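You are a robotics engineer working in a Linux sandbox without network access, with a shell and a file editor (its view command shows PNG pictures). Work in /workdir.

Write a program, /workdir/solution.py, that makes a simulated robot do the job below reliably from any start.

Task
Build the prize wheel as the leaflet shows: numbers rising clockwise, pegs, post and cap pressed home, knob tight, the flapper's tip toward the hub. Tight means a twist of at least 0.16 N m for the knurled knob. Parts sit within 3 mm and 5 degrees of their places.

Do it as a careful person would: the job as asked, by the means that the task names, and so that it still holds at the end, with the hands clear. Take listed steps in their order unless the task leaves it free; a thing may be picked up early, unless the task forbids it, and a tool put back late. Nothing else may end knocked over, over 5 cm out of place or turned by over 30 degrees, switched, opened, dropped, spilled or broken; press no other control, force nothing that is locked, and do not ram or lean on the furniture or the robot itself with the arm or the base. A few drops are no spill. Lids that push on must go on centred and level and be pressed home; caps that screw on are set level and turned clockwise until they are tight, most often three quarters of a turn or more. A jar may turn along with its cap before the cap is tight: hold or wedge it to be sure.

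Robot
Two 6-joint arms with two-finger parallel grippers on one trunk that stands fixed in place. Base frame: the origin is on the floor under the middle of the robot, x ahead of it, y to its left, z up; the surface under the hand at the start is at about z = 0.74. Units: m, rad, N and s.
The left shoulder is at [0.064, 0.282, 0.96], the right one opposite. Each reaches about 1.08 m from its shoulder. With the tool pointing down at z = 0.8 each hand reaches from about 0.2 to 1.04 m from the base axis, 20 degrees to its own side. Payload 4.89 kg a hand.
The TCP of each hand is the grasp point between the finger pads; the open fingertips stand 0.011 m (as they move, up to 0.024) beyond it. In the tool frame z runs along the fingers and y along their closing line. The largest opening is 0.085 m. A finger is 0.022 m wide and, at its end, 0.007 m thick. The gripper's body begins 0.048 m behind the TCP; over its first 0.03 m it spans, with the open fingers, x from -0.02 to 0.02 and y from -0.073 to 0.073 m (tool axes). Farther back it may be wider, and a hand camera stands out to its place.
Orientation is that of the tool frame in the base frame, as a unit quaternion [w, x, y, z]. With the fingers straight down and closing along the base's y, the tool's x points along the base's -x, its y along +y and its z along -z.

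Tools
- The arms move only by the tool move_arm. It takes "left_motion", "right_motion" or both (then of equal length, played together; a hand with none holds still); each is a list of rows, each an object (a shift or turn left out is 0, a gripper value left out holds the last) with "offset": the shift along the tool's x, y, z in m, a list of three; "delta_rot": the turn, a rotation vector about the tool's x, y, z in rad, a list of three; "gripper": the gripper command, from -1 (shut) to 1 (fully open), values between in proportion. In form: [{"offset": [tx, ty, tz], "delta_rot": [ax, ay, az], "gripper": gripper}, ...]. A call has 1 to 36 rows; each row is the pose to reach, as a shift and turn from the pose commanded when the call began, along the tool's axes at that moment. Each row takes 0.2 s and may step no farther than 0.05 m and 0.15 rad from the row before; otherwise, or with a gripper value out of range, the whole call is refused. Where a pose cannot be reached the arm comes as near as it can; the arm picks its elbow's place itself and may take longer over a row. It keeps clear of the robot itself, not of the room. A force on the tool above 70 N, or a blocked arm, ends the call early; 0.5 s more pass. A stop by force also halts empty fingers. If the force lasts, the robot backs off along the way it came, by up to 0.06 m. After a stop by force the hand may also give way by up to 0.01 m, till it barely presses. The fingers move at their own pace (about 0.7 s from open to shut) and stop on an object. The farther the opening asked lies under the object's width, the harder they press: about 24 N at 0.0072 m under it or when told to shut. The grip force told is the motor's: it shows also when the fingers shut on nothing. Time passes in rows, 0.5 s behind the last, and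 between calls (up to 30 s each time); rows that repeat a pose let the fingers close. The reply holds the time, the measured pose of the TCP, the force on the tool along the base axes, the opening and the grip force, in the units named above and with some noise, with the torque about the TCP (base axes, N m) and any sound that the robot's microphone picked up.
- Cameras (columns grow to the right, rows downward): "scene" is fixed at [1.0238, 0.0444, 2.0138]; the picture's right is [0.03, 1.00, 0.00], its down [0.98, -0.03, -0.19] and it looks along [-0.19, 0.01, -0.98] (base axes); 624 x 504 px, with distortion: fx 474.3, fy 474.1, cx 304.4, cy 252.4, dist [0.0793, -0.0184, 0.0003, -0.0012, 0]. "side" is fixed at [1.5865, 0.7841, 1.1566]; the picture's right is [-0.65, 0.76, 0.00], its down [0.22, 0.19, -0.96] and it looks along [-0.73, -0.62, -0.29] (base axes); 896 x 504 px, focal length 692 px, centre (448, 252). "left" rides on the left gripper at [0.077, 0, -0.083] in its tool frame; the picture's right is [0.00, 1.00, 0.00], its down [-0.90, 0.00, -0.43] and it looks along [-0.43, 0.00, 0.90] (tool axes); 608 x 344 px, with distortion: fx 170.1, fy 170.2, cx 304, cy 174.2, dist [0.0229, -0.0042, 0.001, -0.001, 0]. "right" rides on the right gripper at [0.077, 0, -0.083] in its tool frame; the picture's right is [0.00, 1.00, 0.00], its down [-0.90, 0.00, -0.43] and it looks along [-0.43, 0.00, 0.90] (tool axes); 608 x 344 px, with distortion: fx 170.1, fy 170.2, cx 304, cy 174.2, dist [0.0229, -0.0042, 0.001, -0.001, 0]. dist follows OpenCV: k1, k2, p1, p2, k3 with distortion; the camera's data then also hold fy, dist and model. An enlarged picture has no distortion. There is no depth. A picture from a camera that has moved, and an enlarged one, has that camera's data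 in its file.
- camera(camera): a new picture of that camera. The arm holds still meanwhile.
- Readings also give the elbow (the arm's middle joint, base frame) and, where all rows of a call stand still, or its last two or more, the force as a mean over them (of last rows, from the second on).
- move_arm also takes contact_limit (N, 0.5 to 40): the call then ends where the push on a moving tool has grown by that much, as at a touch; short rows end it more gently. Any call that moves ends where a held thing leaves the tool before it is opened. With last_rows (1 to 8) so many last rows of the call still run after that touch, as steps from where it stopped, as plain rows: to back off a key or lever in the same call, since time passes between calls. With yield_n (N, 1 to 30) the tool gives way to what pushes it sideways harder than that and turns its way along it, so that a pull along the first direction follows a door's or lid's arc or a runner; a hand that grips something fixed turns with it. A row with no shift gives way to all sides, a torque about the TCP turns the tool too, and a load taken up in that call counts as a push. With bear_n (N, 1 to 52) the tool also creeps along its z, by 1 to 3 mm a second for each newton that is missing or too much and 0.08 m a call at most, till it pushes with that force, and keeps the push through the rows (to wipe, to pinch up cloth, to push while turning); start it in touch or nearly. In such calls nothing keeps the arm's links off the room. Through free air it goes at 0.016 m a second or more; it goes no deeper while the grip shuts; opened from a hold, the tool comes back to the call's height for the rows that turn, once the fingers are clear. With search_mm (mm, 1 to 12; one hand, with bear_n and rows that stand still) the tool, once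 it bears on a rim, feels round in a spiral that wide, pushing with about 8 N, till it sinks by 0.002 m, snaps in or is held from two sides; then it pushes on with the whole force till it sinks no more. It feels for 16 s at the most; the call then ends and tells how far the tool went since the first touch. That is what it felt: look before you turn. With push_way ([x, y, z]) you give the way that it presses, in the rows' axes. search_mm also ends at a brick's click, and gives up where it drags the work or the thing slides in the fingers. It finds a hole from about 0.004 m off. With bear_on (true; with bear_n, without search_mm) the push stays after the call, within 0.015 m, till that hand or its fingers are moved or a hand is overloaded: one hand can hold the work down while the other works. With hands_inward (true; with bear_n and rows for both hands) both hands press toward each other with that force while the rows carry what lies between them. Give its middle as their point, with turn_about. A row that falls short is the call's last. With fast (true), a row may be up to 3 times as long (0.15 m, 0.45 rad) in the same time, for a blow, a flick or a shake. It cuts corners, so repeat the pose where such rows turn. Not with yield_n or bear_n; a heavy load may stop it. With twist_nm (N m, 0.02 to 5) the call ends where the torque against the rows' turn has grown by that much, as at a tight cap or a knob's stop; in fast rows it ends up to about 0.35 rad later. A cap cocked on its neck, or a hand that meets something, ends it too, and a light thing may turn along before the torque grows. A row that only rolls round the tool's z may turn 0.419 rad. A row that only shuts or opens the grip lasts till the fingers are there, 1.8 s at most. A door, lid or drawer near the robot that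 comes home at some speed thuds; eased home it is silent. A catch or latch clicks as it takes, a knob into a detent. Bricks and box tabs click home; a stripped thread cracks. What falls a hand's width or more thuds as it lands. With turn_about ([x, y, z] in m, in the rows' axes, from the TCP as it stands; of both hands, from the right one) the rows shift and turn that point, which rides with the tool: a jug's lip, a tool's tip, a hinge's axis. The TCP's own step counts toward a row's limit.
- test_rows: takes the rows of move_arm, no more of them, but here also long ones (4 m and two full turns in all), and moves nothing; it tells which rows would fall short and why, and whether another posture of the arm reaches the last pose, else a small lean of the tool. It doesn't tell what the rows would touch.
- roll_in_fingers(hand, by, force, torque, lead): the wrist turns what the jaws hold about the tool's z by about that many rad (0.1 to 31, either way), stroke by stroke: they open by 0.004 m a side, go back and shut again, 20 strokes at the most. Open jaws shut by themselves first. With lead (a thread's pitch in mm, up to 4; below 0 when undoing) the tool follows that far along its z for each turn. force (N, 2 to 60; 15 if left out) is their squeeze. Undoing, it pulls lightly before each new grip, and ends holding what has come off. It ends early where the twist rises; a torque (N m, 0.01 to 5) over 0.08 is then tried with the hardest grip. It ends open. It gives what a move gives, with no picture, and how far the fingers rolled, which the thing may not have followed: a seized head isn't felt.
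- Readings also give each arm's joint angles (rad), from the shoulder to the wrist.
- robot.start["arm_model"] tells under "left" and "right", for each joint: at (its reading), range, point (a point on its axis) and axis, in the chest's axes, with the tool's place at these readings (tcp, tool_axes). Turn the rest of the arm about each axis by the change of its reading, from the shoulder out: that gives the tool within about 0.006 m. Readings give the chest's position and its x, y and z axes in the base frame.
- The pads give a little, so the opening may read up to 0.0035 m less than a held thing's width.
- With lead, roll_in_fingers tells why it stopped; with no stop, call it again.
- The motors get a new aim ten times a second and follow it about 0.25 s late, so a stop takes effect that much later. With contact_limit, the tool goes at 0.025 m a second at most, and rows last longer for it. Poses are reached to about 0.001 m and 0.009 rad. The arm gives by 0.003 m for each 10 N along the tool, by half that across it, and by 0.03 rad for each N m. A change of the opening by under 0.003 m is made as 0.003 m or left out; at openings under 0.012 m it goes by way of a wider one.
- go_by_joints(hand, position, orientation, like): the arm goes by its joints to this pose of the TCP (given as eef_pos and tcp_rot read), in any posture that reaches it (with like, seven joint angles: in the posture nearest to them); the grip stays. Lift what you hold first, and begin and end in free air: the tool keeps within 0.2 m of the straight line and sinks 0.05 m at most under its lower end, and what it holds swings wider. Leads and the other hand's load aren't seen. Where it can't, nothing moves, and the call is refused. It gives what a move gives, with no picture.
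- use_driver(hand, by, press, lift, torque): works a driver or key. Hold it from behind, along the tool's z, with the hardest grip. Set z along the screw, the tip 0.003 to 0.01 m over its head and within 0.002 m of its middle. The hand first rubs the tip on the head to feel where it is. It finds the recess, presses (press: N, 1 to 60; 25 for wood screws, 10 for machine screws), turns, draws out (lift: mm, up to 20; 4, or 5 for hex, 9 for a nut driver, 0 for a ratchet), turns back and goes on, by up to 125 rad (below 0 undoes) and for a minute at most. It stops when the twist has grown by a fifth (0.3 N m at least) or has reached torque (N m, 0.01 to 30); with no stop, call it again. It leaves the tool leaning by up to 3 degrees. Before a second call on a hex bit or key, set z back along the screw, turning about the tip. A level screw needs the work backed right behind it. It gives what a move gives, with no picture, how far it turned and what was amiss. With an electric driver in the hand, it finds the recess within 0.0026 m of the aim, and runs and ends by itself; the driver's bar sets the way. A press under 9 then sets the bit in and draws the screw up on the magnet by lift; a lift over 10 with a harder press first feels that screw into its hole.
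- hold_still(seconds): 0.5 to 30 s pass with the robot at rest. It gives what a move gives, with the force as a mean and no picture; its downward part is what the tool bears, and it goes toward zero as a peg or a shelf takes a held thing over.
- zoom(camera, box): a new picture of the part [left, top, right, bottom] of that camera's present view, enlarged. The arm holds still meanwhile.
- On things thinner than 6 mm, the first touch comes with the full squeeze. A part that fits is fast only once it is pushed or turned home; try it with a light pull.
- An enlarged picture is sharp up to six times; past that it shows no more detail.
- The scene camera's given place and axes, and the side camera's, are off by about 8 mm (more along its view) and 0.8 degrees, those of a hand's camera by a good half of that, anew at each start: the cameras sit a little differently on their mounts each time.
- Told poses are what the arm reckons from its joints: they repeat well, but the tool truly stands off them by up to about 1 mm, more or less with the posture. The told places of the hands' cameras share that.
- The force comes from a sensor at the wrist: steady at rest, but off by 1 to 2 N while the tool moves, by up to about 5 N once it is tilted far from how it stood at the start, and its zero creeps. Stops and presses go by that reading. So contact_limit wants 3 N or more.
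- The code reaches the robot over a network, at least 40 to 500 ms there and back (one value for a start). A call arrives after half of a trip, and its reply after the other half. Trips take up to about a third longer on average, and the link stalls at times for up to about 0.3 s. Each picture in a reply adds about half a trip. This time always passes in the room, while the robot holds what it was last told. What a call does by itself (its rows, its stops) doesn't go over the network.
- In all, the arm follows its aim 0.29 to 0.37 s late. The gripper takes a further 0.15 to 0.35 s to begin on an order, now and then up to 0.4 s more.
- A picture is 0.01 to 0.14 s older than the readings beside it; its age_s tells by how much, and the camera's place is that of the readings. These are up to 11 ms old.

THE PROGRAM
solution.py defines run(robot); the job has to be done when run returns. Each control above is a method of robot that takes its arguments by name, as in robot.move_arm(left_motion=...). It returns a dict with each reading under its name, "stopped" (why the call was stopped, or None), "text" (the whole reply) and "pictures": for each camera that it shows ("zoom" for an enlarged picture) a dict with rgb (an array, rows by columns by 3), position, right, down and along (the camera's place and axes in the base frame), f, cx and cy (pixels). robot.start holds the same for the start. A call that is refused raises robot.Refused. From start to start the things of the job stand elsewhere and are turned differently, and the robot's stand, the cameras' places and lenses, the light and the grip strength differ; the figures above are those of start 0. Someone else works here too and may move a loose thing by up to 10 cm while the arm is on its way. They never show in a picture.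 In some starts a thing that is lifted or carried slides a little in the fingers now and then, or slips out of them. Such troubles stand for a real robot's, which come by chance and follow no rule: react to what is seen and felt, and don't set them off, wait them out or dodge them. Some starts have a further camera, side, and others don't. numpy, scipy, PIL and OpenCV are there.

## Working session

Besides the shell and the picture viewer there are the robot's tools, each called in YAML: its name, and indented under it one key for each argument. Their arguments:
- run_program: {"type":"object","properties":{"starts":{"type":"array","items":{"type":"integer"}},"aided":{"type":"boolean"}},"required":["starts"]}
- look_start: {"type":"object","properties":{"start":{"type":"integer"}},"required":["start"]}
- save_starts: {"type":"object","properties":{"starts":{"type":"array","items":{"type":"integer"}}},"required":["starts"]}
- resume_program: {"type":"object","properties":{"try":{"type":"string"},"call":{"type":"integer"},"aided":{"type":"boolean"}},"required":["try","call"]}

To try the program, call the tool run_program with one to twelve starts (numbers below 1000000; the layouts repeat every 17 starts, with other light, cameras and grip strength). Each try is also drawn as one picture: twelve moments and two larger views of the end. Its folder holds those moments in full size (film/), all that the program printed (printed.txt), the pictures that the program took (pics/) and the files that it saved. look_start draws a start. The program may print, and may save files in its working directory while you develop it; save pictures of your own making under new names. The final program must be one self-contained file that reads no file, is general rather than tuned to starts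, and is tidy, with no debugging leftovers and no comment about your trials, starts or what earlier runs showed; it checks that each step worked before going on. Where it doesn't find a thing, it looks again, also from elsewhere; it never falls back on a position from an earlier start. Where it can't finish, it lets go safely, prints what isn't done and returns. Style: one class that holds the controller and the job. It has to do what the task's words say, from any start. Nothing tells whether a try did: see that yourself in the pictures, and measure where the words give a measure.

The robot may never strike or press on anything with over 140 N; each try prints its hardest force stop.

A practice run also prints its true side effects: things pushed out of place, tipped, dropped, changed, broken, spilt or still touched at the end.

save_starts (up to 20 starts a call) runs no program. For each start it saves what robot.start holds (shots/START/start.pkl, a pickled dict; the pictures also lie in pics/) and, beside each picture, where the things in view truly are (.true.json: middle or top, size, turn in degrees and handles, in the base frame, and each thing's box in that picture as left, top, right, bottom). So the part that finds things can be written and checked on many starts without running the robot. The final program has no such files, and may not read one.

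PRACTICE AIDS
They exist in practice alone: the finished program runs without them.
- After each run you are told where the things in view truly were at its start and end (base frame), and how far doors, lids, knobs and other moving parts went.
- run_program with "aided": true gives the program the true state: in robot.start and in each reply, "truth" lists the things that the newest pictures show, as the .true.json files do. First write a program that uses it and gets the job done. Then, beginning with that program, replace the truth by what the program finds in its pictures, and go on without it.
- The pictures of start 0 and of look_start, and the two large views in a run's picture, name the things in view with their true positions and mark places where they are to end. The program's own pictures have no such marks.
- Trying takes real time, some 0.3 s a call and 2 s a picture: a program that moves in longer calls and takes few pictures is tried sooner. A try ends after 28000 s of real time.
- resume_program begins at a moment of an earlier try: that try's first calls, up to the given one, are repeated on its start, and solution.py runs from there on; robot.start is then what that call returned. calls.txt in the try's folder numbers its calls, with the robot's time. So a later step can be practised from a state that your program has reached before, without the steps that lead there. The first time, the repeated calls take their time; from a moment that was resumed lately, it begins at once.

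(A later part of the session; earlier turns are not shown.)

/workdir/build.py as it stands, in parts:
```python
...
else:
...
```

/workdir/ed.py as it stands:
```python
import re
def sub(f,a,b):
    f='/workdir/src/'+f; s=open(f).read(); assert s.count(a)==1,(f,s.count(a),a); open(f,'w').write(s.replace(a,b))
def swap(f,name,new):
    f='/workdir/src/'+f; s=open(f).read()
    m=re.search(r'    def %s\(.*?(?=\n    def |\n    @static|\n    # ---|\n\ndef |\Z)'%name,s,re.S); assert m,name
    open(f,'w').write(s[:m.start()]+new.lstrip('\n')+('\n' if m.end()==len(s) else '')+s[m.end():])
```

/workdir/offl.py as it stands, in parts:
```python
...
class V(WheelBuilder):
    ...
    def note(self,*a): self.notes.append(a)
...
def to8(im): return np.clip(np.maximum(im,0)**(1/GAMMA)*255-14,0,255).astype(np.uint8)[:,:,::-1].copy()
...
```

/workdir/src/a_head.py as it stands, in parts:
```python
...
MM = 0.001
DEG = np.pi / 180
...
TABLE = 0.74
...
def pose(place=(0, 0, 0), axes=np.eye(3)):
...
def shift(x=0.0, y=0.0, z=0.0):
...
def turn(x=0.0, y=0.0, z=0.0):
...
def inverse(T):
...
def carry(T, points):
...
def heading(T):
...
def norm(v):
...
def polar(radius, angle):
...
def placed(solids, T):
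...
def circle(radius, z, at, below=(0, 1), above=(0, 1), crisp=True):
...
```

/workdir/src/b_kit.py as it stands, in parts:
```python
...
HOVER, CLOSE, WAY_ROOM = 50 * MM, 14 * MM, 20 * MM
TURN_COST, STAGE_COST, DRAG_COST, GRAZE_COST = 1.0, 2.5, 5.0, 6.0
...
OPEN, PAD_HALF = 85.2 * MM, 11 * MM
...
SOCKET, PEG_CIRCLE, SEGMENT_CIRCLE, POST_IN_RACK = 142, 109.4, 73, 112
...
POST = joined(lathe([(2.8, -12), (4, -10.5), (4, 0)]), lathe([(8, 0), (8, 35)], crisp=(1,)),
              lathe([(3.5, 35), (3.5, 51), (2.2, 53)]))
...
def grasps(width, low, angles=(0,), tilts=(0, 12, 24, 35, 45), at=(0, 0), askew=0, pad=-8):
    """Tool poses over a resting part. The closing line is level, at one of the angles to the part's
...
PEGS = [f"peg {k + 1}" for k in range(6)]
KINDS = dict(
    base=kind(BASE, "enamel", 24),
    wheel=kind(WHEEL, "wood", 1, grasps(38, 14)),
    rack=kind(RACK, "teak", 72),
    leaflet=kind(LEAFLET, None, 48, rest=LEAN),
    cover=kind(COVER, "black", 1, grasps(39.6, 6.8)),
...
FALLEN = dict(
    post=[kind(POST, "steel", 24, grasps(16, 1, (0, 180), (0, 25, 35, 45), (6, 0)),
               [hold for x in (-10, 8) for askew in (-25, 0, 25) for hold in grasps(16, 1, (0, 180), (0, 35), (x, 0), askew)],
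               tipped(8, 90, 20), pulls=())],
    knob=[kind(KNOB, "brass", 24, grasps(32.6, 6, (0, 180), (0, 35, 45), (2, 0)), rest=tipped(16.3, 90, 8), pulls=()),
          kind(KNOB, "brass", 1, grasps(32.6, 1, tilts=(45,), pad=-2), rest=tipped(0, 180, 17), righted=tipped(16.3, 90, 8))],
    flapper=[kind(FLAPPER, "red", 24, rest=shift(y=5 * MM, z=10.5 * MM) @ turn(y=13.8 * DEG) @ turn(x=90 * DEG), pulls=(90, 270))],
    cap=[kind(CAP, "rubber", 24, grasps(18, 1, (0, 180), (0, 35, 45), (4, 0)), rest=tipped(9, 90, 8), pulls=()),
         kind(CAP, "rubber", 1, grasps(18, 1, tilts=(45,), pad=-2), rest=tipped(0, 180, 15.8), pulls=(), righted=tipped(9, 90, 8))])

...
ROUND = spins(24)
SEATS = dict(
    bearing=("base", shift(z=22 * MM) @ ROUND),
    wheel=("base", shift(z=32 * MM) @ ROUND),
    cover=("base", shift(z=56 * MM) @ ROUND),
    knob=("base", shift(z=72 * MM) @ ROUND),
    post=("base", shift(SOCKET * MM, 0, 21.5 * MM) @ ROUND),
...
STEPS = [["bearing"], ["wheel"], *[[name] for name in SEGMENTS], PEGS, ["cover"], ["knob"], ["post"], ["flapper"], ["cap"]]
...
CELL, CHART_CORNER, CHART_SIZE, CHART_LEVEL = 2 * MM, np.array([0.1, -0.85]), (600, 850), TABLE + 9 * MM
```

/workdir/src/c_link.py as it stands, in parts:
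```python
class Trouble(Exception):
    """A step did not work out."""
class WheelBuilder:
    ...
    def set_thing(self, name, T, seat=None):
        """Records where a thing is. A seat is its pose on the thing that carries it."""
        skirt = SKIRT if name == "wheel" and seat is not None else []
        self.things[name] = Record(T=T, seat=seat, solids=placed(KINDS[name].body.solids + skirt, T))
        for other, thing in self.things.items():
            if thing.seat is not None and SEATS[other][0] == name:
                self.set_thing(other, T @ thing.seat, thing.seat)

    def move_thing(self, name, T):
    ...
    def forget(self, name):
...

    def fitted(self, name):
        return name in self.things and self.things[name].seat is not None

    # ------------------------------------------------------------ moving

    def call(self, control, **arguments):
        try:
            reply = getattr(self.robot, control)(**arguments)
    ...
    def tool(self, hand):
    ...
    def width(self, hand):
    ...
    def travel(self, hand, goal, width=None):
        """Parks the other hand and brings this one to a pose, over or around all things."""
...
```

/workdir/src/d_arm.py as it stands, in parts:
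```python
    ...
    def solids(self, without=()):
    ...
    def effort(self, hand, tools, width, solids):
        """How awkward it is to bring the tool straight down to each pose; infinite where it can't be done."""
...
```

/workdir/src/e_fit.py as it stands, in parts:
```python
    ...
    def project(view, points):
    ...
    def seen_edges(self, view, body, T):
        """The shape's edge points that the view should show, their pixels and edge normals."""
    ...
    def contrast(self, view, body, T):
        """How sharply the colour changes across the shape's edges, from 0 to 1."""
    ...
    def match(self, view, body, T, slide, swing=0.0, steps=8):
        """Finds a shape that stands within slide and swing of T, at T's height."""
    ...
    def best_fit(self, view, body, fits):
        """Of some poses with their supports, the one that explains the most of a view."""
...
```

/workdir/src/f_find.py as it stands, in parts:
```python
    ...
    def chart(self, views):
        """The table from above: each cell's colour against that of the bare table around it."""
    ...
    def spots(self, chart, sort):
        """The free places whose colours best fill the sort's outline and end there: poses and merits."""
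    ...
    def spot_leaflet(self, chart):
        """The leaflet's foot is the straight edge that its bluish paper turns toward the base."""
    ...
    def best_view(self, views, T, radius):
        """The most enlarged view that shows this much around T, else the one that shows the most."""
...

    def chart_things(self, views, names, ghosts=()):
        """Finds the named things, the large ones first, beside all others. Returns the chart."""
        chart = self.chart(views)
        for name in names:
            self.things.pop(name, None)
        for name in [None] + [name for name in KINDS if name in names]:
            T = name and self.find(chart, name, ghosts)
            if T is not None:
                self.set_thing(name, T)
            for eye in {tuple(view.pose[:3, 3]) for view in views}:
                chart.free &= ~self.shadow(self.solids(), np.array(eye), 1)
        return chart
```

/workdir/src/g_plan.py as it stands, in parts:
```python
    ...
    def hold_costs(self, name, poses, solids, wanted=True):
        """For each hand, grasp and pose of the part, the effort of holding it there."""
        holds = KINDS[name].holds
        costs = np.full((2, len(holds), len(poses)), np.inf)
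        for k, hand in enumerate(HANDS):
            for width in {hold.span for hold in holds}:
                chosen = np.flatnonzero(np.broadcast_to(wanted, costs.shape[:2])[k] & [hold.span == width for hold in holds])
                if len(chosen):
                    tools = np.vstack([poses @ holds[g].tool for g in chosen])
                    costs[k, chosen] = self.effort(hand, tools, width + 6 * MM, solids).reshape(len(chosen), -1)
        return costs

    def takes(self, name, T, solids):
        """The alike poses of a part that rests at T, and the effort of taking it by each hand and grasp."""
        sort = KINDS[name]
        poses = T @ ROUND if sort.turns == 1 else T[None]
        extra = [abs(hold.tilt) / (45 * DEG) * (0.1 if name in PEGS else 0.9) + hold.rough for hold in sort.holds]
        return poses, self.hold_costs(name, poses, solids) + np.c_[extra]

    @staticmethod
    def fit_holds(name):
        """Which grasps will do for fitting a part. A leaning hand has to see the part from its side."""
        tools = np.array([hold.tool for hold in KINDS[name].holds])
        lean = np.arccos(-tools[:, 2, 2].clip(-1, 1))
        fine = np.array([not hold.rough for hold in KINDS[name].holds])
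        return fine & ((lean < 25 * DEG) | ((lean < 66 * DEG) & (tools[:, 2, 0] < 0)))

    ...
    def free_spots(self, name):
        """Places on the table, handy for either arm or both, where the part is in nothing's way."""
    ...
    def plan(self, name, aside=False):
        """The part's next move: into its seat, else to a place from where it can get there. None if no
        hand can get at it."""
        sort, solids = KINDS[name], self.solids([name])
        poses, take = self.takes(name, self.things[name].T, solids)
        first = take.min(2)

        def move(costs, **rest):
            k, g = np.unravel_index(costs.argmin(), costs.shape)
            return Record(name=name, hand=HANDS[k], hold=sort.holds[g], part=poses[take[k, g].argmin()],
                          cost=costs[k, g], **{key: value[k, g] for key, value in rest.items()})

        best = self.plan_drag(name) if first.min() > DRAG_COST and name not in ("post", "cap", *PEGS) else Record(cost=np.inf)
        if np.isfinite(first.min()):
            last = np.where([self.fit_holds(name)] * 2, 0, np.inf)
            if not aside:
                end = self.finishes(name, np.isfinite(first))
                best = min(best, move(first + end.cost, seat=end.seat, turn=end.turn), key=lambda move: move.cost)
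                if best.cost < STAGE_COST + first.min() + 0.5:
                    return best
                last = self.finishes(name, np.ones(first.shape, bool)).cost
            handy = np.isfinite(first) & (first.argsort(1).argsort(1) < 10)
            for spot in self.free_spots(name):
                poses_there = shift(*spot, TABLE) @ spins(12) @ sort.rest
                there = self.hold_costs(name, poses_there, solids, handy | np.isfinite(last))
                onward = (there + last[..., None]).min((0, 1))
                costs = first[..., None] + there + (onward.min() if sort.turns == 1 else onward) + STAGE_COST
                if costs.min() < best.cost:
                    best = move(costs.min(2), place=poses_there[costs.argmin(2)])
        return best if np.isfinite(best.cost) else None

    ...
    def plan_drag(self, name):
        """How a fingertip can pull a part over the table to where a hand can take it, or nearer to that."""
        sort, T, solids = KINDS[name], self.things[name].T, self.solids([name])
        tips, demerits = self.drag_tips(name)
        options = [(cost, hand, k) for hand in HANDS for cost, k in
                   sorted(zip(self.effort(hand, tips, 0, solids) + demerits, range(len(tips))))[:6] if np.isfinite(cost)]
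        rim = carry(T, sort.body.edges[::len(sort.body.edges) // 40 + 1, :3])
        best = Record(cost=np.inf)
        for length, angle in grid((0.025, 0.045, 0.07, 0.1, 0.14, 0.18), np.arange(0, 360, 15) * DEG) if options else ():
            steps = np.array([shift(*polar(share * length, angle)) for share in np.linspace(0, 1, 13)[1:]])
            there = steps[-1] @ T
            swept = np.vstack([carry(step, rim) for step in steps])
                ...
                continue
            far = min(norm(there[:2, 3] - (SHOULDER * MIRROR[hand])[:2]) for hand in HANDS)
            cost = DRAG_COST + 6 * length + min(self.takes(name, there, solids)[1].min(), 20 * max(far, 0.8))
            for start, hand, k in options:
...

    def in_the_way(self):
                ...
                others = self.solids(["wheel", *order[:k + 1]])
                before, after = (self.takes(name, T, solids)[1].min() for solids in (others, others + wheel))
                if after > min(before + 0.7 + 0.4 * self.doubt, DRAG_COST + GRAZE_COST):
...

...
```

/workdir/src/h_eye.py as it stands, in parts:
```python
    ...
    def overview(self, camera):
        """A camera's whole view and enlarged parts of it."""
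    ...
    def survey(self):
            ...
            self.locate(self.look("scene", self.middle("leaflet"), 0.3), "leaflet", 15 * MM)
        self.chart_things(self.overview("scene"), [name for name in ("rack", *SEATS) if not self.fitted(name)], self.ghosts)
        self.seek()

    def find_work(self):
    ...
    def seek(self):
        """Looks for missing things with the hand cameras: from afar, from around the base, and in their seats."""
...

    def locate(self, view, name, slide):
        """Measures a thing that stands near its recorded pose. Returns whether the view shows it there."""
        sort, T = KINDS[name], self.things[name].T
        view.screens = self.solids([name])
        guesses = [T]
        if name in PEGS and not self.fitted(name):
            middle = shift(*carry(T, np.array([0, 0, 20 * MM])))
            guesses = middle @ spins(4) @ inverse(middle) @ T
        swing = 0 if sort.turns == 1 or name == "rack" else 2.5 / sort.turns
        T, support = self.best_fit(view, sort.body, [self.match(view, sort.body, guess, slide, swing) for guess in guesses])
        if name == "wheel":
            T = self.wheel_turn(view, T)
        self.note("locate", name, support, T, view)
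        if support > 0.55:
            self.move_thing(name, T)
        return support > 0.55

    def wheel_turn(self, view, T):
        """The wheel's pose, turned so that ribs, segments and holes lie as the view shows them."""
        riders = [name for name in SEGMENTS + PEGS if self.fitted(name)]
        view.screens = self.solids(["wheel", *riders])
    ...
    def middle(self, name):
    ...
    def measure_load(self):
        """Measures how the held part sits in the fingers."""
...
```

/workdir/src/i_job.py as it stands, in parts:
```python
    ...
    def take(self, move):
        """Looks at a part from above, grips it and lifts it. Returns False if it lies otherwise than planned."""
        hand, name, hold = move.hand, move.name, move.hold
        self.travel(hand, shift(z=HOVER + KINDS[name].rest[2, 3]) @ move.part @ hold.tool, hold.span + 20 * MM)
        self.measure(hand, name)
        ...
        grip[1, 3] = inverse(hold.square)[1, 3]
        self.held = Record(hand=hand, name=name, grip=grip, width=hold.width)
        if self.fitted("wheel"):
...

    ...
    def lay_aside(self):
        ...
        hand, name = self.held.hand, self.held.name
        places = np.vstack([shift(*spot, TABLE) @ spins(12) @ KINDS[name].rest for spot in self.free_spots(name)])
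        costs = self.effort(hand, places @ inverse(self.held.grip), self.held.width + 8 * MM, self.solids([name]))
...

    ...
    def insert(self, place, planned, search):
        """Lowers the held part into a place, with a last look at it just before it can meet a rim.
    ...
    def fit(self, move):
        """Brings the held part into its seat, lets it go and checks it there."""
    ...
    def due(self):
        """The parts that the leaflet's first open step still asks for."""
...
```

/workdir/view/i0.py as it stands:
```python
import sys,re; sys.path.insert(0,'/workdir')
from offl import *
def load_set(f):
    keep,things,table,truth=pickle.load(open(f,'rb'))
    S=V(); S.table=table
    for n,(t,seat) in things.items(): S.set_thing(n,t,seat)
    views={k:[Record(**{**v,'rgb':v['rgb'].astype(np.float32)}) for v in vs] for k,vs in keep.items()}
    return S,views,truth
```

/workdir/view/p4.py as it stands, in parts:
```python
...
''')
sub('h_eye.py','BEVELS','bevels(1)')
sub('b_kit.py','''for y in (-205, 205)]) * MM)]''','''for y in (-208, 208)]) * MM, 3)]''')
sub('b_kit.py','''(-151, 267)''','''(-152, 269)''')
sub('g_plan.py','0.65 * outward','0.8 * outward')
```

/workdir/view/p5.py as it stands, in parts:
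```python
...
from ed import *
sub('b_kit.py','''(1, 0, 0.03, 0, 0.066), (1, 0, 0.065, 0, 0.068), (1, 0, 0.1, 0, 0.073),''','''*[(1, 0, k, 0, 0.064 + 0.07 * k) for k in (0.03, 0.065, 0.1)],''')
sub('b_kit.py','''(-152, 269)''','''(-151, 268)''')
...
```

```bash
cd /workdir && python3 - <<'E'
from ed import *
sub('b_kit.py','grasps(32.6, 6, (0, 180), (0, 35, 45), (2, 0))','grasps(32.6, 6, (0, 180), (0, 45), (9, 0))')
sub('b_kit.py','grasps(32.6, 1, tilts=(45,), pad=-2)','grasps(32.6, 1, tilts=(45,), pad=0)')
sub('b_kit.py','grasps(18, 1, (0, 180), (0, 35, 45), (4, 0))','grasps(18, 1, (0, 180), (0, 35, 45), (5, 0))')
sub('b_kit.py','grasps(18, 1, tilts=(45,), pad=-2)','grasps(18, 1, tilts=(45,), pad=3)')
sub('c_link.py','''        self.things[name] = Record(T=T, seat=seat, solids=placed(KINDS[name].body.solids + skirt, T))
''','''        sort = min([KINDS[name], *FALLEN.get(name, ())], key=lambda sort: abs(sort.rest[2, 2] - T[2, 2]))
        self.things[name] = Record(T=T, seat=seat, sort=sort, solids=placed(sort.body.solids + skirt, T))
''')
sub('c_link.py','''    def fitted(self, name):
        return name in self.things and self.things[name].seat is not None
''','''    def fitted(self, name):
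        return name in self.things and self.things[name].seat is not None

    def sorts(self, name):
        """The ways in which a loose part may rest. It may have fallen over if its step has had a setback."""
        return [KINDS[name], *(FALLEN.get(name, ()) if self.doubt and name in self.due() else ())]
''')
swap('f_find.py','find','''
    def guesses(self, chart, name, sort):
        """Poses at which the chart may show a thing, with their merits."""
        if name == "leaflet":
            return [self.spot_leaflet(chart)]
        if sort is KINDS["post"] and "rack" in self.things:
            return [(self.things["rack"].T @ shift(end * POST_IN_RACK * MM, 0, 15 * MM), 0.6) for end in (-1, 1)]
        ends = spins(2 if abs(sort.rest[2, 2]) < 0.5 else 1)  # a lying part may point either way
        return [(T @ inverse(sort.rest) @ end @ sort.rest, merit) for T, merit in self.spots(chart, sort) for end in ends]

    def find(self, chart, name, ghosts):
        """Looks for a thing in the free part of the chart, but not at the ghosts. Returns its pose, or None."""
        fits = [(1.35 + 0.35 * min(17 * MM / KINDS[name].radius, 1), None)]  # shadows pass for small things more easily
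        for sort in self.sorts(name):
            for T, merit in self.guesses(chart, name, sort):
                view = self.best_view(chart.views, T, min(sort.radius, 0.22))
                view.screens = self.solids(without=[name])
                slide = np.clip(0.15 * sort.radius, 3 * MM, 9 * MM)
                T, support = self.match(view, sort.body, T, slide, 0 if sort.turns == 1 else 2.5 / sort.turns)
                support += self.contrast(view, sort.body, T)
                self.note("find", name, merit, support, T)
                if all(norm(ghost - T[:3, 3]) > 6 * MM for ghost in ghosts):
                    fits.append((support + 0.5 * merit, T))
        return max(fits, key=lambda fit: fit[0])[1]
''')
sub('g_plan.py','''        holds = KINDS[name].holds
        costs = np.full''','''        holds = self.things[name].sort.holds
        costs = np.full''')
sub('g_plan.py','''        sort = KINDS[name]
        poses = T @ ROUND if sort.turns == 1 else T[None]
        extra = [abs(hold.tilt) / (45 * DEG) * (0.1 if name in PEGS else 0.9) + hold.rough for hold in sort.holds]
''','''        sort = self.things[name].sort
        poses = T @ ROUND if sort.turns == 1 else T[None]
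        extra = [abs(hold.tilt) / (45 * DEG) * (0.9 if sort.rest[2, 2] > 0.5 else 0.1) + hold.rough for hold in sort.holds]
''')
sub('g_plan.py','''    @staticmethod
    def fit_holds(name):
''','''    def fit_holds(self, name):
''')
sub('g_plan.py','''        tools = np.array([hold.tool for hold in KINDS[name].holds])
        lean = np.arccos(-tools[:, 2, 2].clip(-1, 1))
        fine = np.array([not hold.rough for hold in KINDS[name].holds])
''','''        holds = self.things[name].sort.holds
        tools, fine = np.array([hold.tool for hold in holds]), np.array([not hold.rough for hold in holds])
        lean = np.arccos(-tools[:, 2, 2].clip(-1, 1))
''')
sub('g_plan.py','''        sort, solids = KINDS[name], self.solids([name])
        poses, take =''','''        sort, solids = self.things[name].sort, self.solids([name])
        poses, take =''')
sub('g_plan.py','''        best = self.plan_drag(name) if first.min() > DRAG_COST and name not in ("post", "cap", *PEGS) else Record(cost=np.inf)
        if np.isfinite(first.min()):
            last = np.where([self.fit_holds(name)] * 2, 0, np.inf)
            if not aside:
''','''        best = self.plan_drag(name) if (first > DRAG_COST).all() and len(sort.pulls) else Record(cost=np.inf)
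        if np.isfinite(first).any():
            last = np.where([self.fit_holds(name) | (sort.righted is not None)] * 2, 0, np.inf)
            if not aside and sort.righted is None:
''')
sub('g_plan.py','''poses_there = shift(*spot, TABLE) @ spins(12) @ sort.rest''','''poses_there = shift(*spot, TABLE) @ spins(12) @ (sort.rest if sort.righted is None else sort.righted)''')
sub('g_plan.py','''        sort, T, solids = KINDS[name], self.things[name].T, self.solids([name])
        tips''','''        sort, T, solids = self.things[name].sort, self.things[name].T, self.solids([name])
        tips''')
sub('g_plan.py','np.arange(0, 360, 15) * DEG) if options','heading(T @ inverse(sort.rest)) + sort.pulls) if options')
sub('g_plan.py','min(self.takes(name, there, solids)[1].min(), 20 * max(far, 0.8))','self.takes(name, there, solids)[1].min(initial=20 * max(far, 0.8))')
sub('g_plan.py','self.takes(name, T, solids)[1].min() for solids','self.takes(name, T, solids)[1].min(initial=np.inf) for solids')
swap('h_eye.py','locate','''
    def locate(self, view, name, slide):
        """Measures a thing that stands near its recorded pose. Returns whether the view shows it there."""
        thing, body = self.things[name], KINDS[name].body
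        view.screens = self.solids([name])
        guesses = [(thing.sort, thing.T)]
        if thing.seat is None and (name in PEGS or len(self.sorts(name)) > 1):
            spot = shift(*self.middle(name)[:2], TABLE) @ turn(z=heading(thing.T @ inverse(thing.sort.rest)))
            guesses += [(sort, spot @ spin @ sort.rest) for sort in self.sorts(name)
                        for spin in spins(4 if name in PEGS else sort.turns)]
        T, support = self.best_fit(view, body, [
            self.match(view, body, guess, slide, 0 if sort.turns == 1 or name == "rack" else 2.5 / sort.turns)
            for sort, guess in guesses])
        if name == "wheel":
            T = self.wheel_turn(view, T)
        self.note("locate", name, support, T, view)
        if support > 0.55:
            self.move_thing(name, T)
        return support > 0.55
''')
sub('i_job.py','shift(z=HOVER + KINDS[name].rest[2, 3])','shift(z=HOVER + sort.rest[2, 3])')
sub('i_job.py','''        hand, name, hold = move.hand, move.name, move.hold
''','''        hand, name, hold, sort = move.hand, move.name, move.hold, self.things[move.name].sort
''')
sub('i_job.py','grip=grip, width=hold.width)','grip=grip, width=hold.width, rest=sort.rest)')
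sub('i_job.py','@ spins(12) @ KINDS[name].rest for','@ spins(12) @ self.held.rest for')
E
grep -n "def middle" -A3 src/h_eye.py; python3 - <<'E'
import sys; sys.path.insert(0,'/workdir')
from offl import *
for n in ('peg 1','post','cap','knob','flapper'):
    print(n,KINDS[n].corners.mean(0)/MM)
print(KINDS['peg 1'].rest)
E
```

```text
204:    def middle(self, name):
205-        return carry(self.things[name].T, KINDS[name].corners.mean(0))
206-
207-    def measure(self, hand, name):
peg 1 [-0.    -0.    16.717]
post [-0.    -0.    21.889]
cap [-0.     0.     9.267]
knob [-0.   0.   9.5]
flapper [ 2.23 -0.    6.29]
[[ 0.     0.     1.    -0.02 ]
 [ 0.     1.     0.     0.   ]
 [-1.     0.     0.     0.005]
 [ 0.     0.     0.     1.   ]]
```

```bash
cd /workdir && python3 - <<'E'
from ed import *
sub('h_eye.py','''            spot = shift(*self.middle(name)[:2], TABLE) @ turn(z=heading(thing.T @ inverse(thing.sort.rest)))
''','''            spot = thing.T @ inverse(thing.sort.rest)
            spot[2, 3] = TABLE
''')
sub('b_kit.py','rest=shift(y=5 * MM, z=10.5 * MM) @','rest=shift(-14 * MM, 5 * MM, 10.5 * MM) @')
E
cat > view/j8.py <<'E'
from i0 import *
for r in (71,74,77,80):
    f=f'runs/030_start{r}/set_small.pkl'
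    S,views,truth=load_set(f)
    S.doubt=1; S.due=lambda: ['post','knob','cap','flapper']
    S.chart_things(views['scene'],['post','knob','cap','flapper'])
    print(r)
    for n in S.due():
        ns=sorted([(a[3]+0.5*a[2],a[2],a[4]) for a in S.notes if a[1]==n],key=lambda a:-a[0])
        print('  ',n,n in S.things,' | '.join('%.2f m%.2f (%.0f %.0f) zz%.0f h%.0f'%(s,m,*T[:2,3]/MM,T[2,2],np.arctan2(T[1,2],T[0,2])/DEG if n!='flapper' else heading(T)/DEG) for s,m,T in ns[:5]))
E
python3 view/j8.py; for r in 71 74 77 80; do grep -n -E "thrown|checkpoint" runs/030_start$r/printed.txt | tail -12 | tr '\n' ';' | cut -c1-700; echo; done
```

```text
71
   post False 1.34 m0.26 (607 68) zz0 h146 | 1.33 m0.26 (570 94) zz0 h-38 | 1.10 m0.60 (531 11) zz1 h0 | 1.00 m0.60 (531 -213) zz1 h0
   knob True 2.16 m0.68 (740 -282) zz-1 h0 | 2.15 m0.68 (739 -284) zz1 h0 | 2.02 m0.64 (734 -282) zz0 h3 | 1.94 m0.64 (748 -280) zz0 h-165 | 1.74 m0.42 (635 171) zz0 h54
   cap True 2.22 m0.70 (564 427) zz0 h-124 | 2.21 m0.73 (559 422) zz1 h0 | 2.17 m0.73 (560 421) zz-1 h0 | 2.09 m0.70 (555 416) zz0 h51 | 1.52 m0.22 (598 82) zz0 h-159
   flapper True 2.23 m0.78 (427 300) zz1 h-9 | 1.67 m0.68 (450 290) zz0 h158 | 1.44 m0.68 (429 301) zz0 h-6 | 1.36 m0.22 (459 301) zz1 h-166 | 1.10 m0.19 (447 301) zz0 h5
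74
   post False 1.59 m0.60 (639 -89) zz1 h0 | 1.15 m0.51 (340 448) zz0 h-80 | 1.15 m0.60 (626 -315) zz1 h0 | 1.11 m0.51 (346 408) zz0 h100 | 0.78 m0.13 (341 378) zz0 h81
   knob True 2.27 m0.74 (629 361) zz1 h0 | 2.27 m0.74 (630 359) zz-1 h0 | 1.91 m0.65 (624 356) zz0 h-3 | 1.90 m0.65 (637 356) zz0 h176 | 1.89 m0.48 (775 138) zz0 h2
   cap True 2.15 m0.54 (665 377) zz1 h0 | 2.15 m0.54 (666 375) zz-1 h0 | 2.14 m0.52 (666 382) zz0 h-93 | 2.14 m0.52 (666 369) zz0 h93
   flapper True 2.17 m0.69 (646 145) zz1 h-4 | 1.74 m0.59 (671 135) zz0 h159 | 1.72 m0.59 (648 151) zz0 h-9 | 1.08 m0.20 (684 149) zz1 h-164 | 0.95 m0.19 (670 148) zz0 h8
77
   post True 1.73 m0.54 (700 202) zz0 h-132 | 1.65 m0.54 (677 175) zz0 h49 | 0.99 m0.60 (681 -311) zz1 h0 | 0.96 m0.60 (682 -87) zz1 h0 | 0.85 m0.34 (408 123) zz0 h-180
   knob True 2.25 m0.71 (540 255) zz1 h0 | 2.25 m0.71 (542 254) zz-1 h0 | 1.97 m0.68 (550 252) zz0 h171 | 1.95 m0.68 (539 252) zz0 h9 | 1.51 m0.40 (736 -235) zz0 h-76
   cap True 2.21 m0.64 (559 315) zz1 h0 | 2.20 m0.64 (561 314) zz-1 h0 | 2.10 m0.62 (562 320) zz0 h-101 | 2.08 m0.62 (559 307) zz0 h79
   flapper True 2.28 m0.77 (635 361) zz1 h153 | 1.77 m0.65 (615 378) zz0 h-38 | 1.61 m0.65 (632 352) zz0 h141 | 1.16 m0.18 (612 368) zz0 h142 | 0.99 m0.19 (597 371) zz1 h-2
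80
   post False 1.42 m0.25 (460 213) zz0 h169 | 1.39 m0.25 (421 223) zz0 h-14 | 1.06 m0.60 (580 -32) zz1 h0 | 0.79 m0.60 (580 -255) zz1 h0
   knob True 2.25 m0.72 (746 290) zz1 h0 | 2.25 m0.72 (747 288) zz-1 h0 | 2.11 m0.65 (749 282) zz0 h93 | 1.82 m0.65 (750 297) zz0 h-99 | 1.73 m0.36 (596 -30) zz0 h-24
   cap True 1.97 m0.32 (681 -339) zz0 h-92 | 1.97 m0.32 (681 -354) zz0 h92 | 1.94 m0.34 (680 -347) zz1 h0 | 1.94 m0.34 (681 -347) zz-1 h0
   flapper True 2.17 m0.54 (682 -239) zz0 h171 | 2.07 m0.54 (659 -225) zz0 h-11 | 1.45 m0.19 (682 -229) zz0 h-7 | 1.43 m0.46 (681 -231) zz1 h180 | 1.36 m0.17 (659 -235) zz0 h170
88:thrown segment 6 [ 0.63 -0.  ] [-0.45  0.9 ];91:== checkpoint 204 real 322;100:thrown peg 4 [ 0.75 -0.12] [-0.13  0.99];106:thrown peg 6 [ 0.68 -0.06] [0.98 0.21];109:== checkpoint 249 real 376;114:thrown cap [0.64 0.35] [0.99 0.11];118:thrown knob [ 0.68 -0.27] [-0.97  0.25];122:thrown flapper [0.42 0.29] [-1.   -0.01];127:thrown post [0.62 0.11] [-0.7   0.71];130:== checkpoint 308 real 456;134:thrown cover [ 0.65 -0.01] [-0.48 -0.88];137:== checkpoint 339 real 500;

137:== checkpoint 365 real 577;143:thrown peg 1 [ 0.77 -0.06] [-0.57 -0.82];149:thrown peg 2 [ 0.77 -0.05] [0.6 0.8];158:thrown peg 4 [ 0.8  -0.14] [ 0.68 -0.73];164:thrown peg 5 [ 0.7  -0.14] [0.92 0.4 ];167:== checkpoint 432 real 682;172:thrown cap [0.64 0.37] [-0.91 -0.42];176:thrown knob [0.62 0.29] [ 0.04 -1.  ];181:thrown flapper [0.62 0.29] [0.6 0.8];184:== checkpoint 480 real 746;188:thrown cover [ 0.79 -0.21] [ 0.51 -0.86];191:== checkpoint 511 real 785;

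217:thrown peg 3 [ 0.83 -0.23] [0.95 0.32];222:thrown peg 4 [ 0.82 -0.2 ] [0.93 0.37];228:thrown peg 5 [ 0.75 -0.13] [-0.39  0.92];233:thrown peg 6 [ 0.79 -0.22] [-0.73 -0.68];236:== checkpoint 560 real 954;240:thrown cap [0.48 0.22] [-0.53 -0.85];244:thrown knob [0.6  0.22] [ 0.86 -0.51];248:thrown flapper [0.64 0.38] [0.96 0.28];253:thrown post [0.64 0.16] [-0.77 -0.64];256:== checkpoint 618 real 1043;260:thrown cover [ 0.8  -0.23] [-0.85  0.52];263:== checkpoint 649 real 1086;

107:thrown peg 3 [ 0.72 -0.05] [ 0.85 -0.52];113:thrown peg 4 [ 0.69 -0.17] [0.68 0.74];117:thrown peg 5 [ 0.66 -0.05] [-0.25  0.97];121:thrown peg 6 [ 0.68 -0.06] [ 0.6 -0.8];124:== checkpoint 279 real 418;128:thrown cap [ 0.63 -0.34] [-1.    0.01];132:thrown knob [0.69 0.24] [-0.74 -0.68];136:thrown flapper [ 0.69 -0.3 ] [ 0.62 -0.78];141:thrown post [0.43 0.22] [ 0.98 -0.22];144:== checkpoint 337 real 508;148:thrown cover [ 0.68 -0.06] [-0.86  0.51];151:== checkpoint 368 real 551;
```

```bash
cd /workdir && cat > view/j9.py <<'E'
from i0 import *
ims=[]
for r in (71,77,80):
    f=f'runs/030_start{r}/set_small.pkl'
    S,views,truth=load_set(f)
    S.doubt=1; S.due=lambda: ['post']
    chart=S.chart_things(views['scene'],['post'])
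    ns=sorted([(a[3]+0.5*a[2],a[2],a[4]) for a in S.notes if a[1]=='post'],key=lambda a:-a[0])
    row=[]
    for s,m,T in ns[:2]:
        v=S.best_view(views['scene'],T,0.03); c=carry(T,np.array([0,0,0.02])); p=S.project(v,c)
        z=5; w=80
        im=cv2.resize(cv2.getRectSubPix(to8(v.rgb),(w,w),tuple(map(float,p))),None,fx=z,fy=z,interpolation=cv2.INTER_CUBIC)
        if not row: row.append(im.copy())
        for q in S.seen_edges(v,POST,T)[1]:
            q=(q-p+(w-1)/2+0.5)*z; cv2.circle(im,(int(q[0]),int(q[1])),1,(255,0,255),-1)
        row.append(im); print(r,s,m,S.contrast(v,POST,T), chart.tones[tuple(np.int32((c[:2]-CHART_CORNER)/CELL))])
    ims.append(np.hstack(row))
cv2.imwrite('view/j3.png',np.vstack(ims))
E
python3 view/j9.py
```

```text
71 1.338210552930832 0.2618425488471985 0.6838837265968323 [-0.888 -0.232 -0.33 ]
71 1.331284373998642 0.2618425488471985 0.6372933983802795 [-0.787 -0.191 -0.254]
77 1.734815239906311 0.5396493673324585 0.7380262017250061 [-0.524 -0.1   -0.191]
77 1.6450960636138916 0.5396493673324585 0.6703915596008301 [-0.472 -0.169 -0.227]
80 1.4206713140010834 0.25191420316696167 0.6033124923706055 [-0.5   -0.075 -0.142]
80 1.38678178191185 0.25191420316696167 0.5849852561950684 [-0.431 -0.067 -0.109]
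```

View /workdir/view/j3.png

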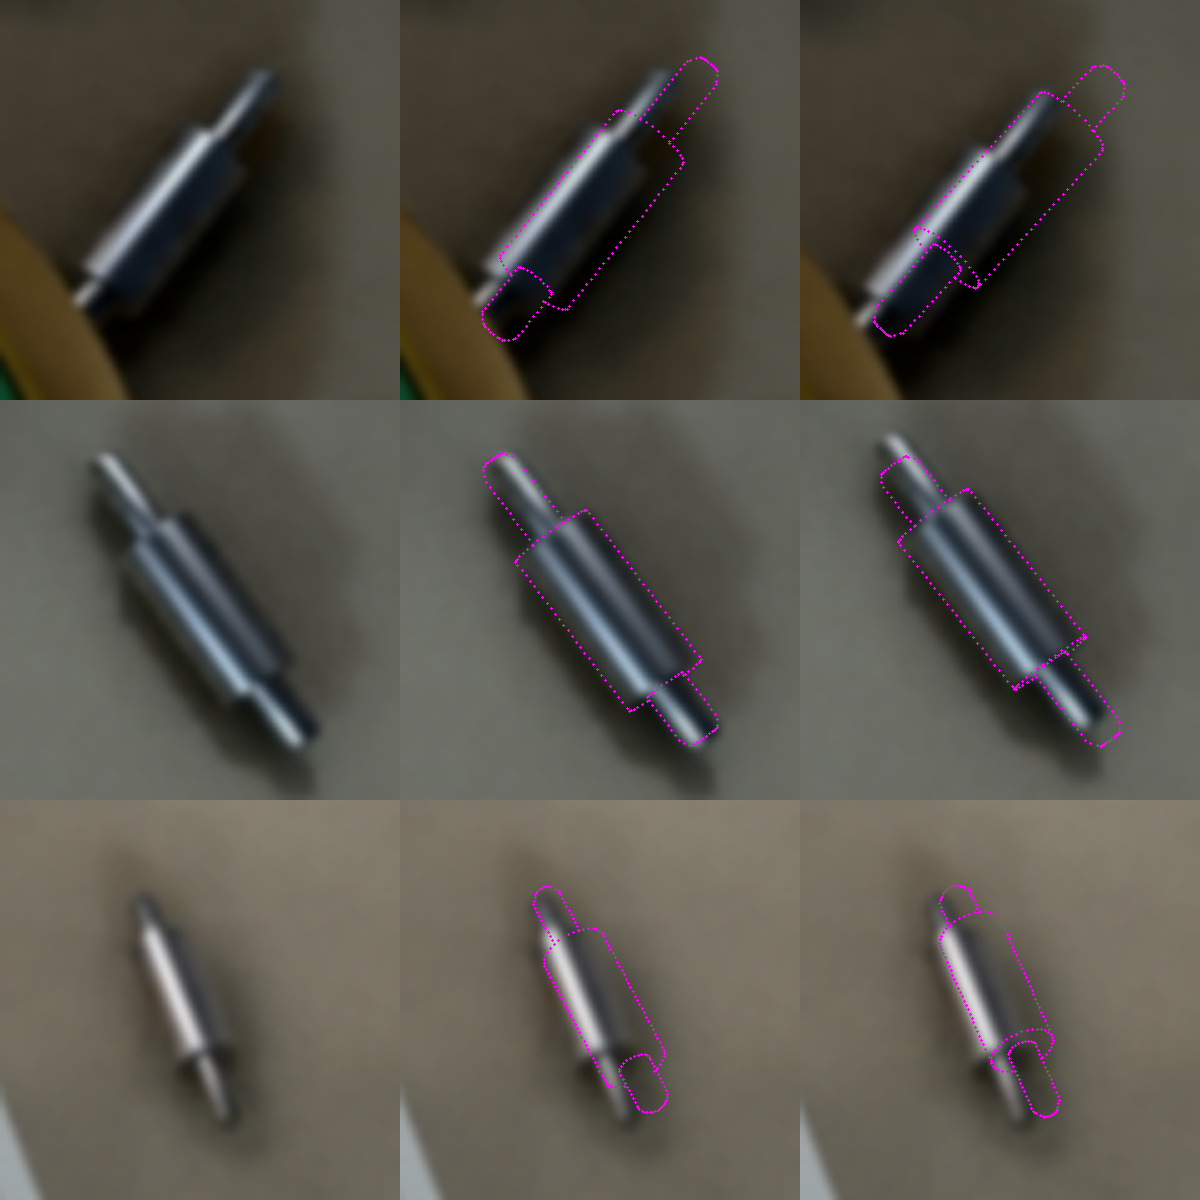

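```bash
cd /workdir && python3 - <<'E'
from ed import *
swap('f_find.py','find','''
    def find(self, chart, name, ghosts, lenience):
        """Looks for a thing in the free part of the chart, but not at the ghosts. Returns its pose, or None."""
        fits = [(1.35 - lenience, None)]
        for sort in self.sorts(name):
            for T, merit in self.guesses(chart, name, sort):
                view = self.best_view(chart.views, T, min(sort.radius, 0.22))
                view.screens = self.solids(without=[name])
                slide = np.clip(0.15 * sort.radius, 3 * MM, 9 * MM)
                T, support = self.match(view, sort.body, T, slide, 0 if sort.turns == 1 else 2.5 / sort.turns)
                support += self.contrast(view, sort.body, T)
                self.note("find", name, merit, support, T)
                small = min(17 * MM / sort.radius, 1)  # shadows pass for small things more easily
                if all(norm(ghost - T[:3, 3]) > 6 * MM for ghost in ghosts):
                    fits.append((support + 0.5 * merit - 0.35 * small, T))
        return max(fits, key=lambda fit: fit[0])[1]
''')
sub('f_find.py','def chart_things(self, views, names, ghosts=()):','def chart_things(self, views, names, ghosts=(), lenience=0.0):')
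sub('f_find.py','self.find(chart, name, ghosts)','self.find(chart, name, ghosts, lenience)')
sub('h_eye.py','''        self.chart_things(self.overview("scene"), [name for name in ("rack", *SEATS) if not self.fitted(name)], self.ghosts)
        self.seek()
''','''        views = self.overview("scene")
        self.chart_things(views, [name for name in ("rack", *SEATS) if not self.fitted(name)], self.ghosts)
        self.seek()
        if all(name not in self.things or self.fitted(name) for name in self.due()):
            self.chart_things(views, self.missing(self.due())[:1], self.ghosts, lenience=0.45)
''')
E
cat > view/dropper.py <<'E'


STEPS[:] = [["knob"], ["post"], ["flapper"], ["cap"]]


class Dropper(Dev):
    budget = dict(knob=2, post=2, flapper=3, cap=5)

    def throw(self):
        rng, hand, name = self.rng, self.held.hand, self.held.name
        spots = self.free_spots(name)
        for _ in range(400):
            spot = spots[rng.integers(len(spots))]
            way = polar(1, rng.random() * 7)
            lean = polar(rng.uniform(0.3, 1.0), rng.random() * 7)
            goal = shift(*spot, TABLE + 0.06 + 0.04 * rng.random()) @ turn(*lean) @ turn(z=rng.normal() * 0.6) @ shift(*-self.middle(name)) @ self.tool(hand)
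            tools = np.array([shift(*way * k * 0.015) @ goal for k in range(-4, 3)])
            if self.effort(hand, tools, 0.07, self.solids([name])).max() < 1.5:
                break
        self.travel(hand, tools[0])
        width, self.held = self.width(hand), None
        self.forget(name)
        rows = self.rows(hand, list(tools[1:]) + [tools[-1]])
        for row in rows[1:]:
            row["gripper"] = float(np.clip(2 * (width + 0.02) / OPEN - 1, -1, 1))
        self.call("move_arm", **{hand + "_motion": rows})
        print("thrown", name, spot, way)
        self.doubt, self.ghosts = 0, []
        raise Trouble("test release")

    def fit(self, move):
        if not hasattr(self, "rng"):
            self.rng = np.random.default_rng(int(self.things["base"].T[0, 3] * 1e6))
        tipped = self.held.rest[2, 2] < 0.5
        if self.budget[move.name] > 0 and not (tipped and self.budget[move.name] < 2):
            self.budget[move.name] -= 1
            self.measure_load()
            self.throw()
        super().fit(move)

    def turn_due(self, name):
        return 0.0 if name == "wheel" else super().turn_due(name)

    def secure(self, name):
        if name == "knob":
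            self.home.add(name)
        else:
            super().secure(name)

    def missing(self, names):
        return [n for n in super().missing(names) if n in self.due() or self.table is None]


Dev = Dropper
E
python3 build.py extra=view/dropper.py; grep -n "MOST_MOVES" src/*.py | head -2
```

```text
1927 lines
src/b_kit.py:195:MOST_SETBACKS, MOST_MOVES = 10, 40  # for one part
src/i_job.py:312:        while not self.finished() and self.doubt < MOST_SETBACKS and moves < MOST_MOVES:
```

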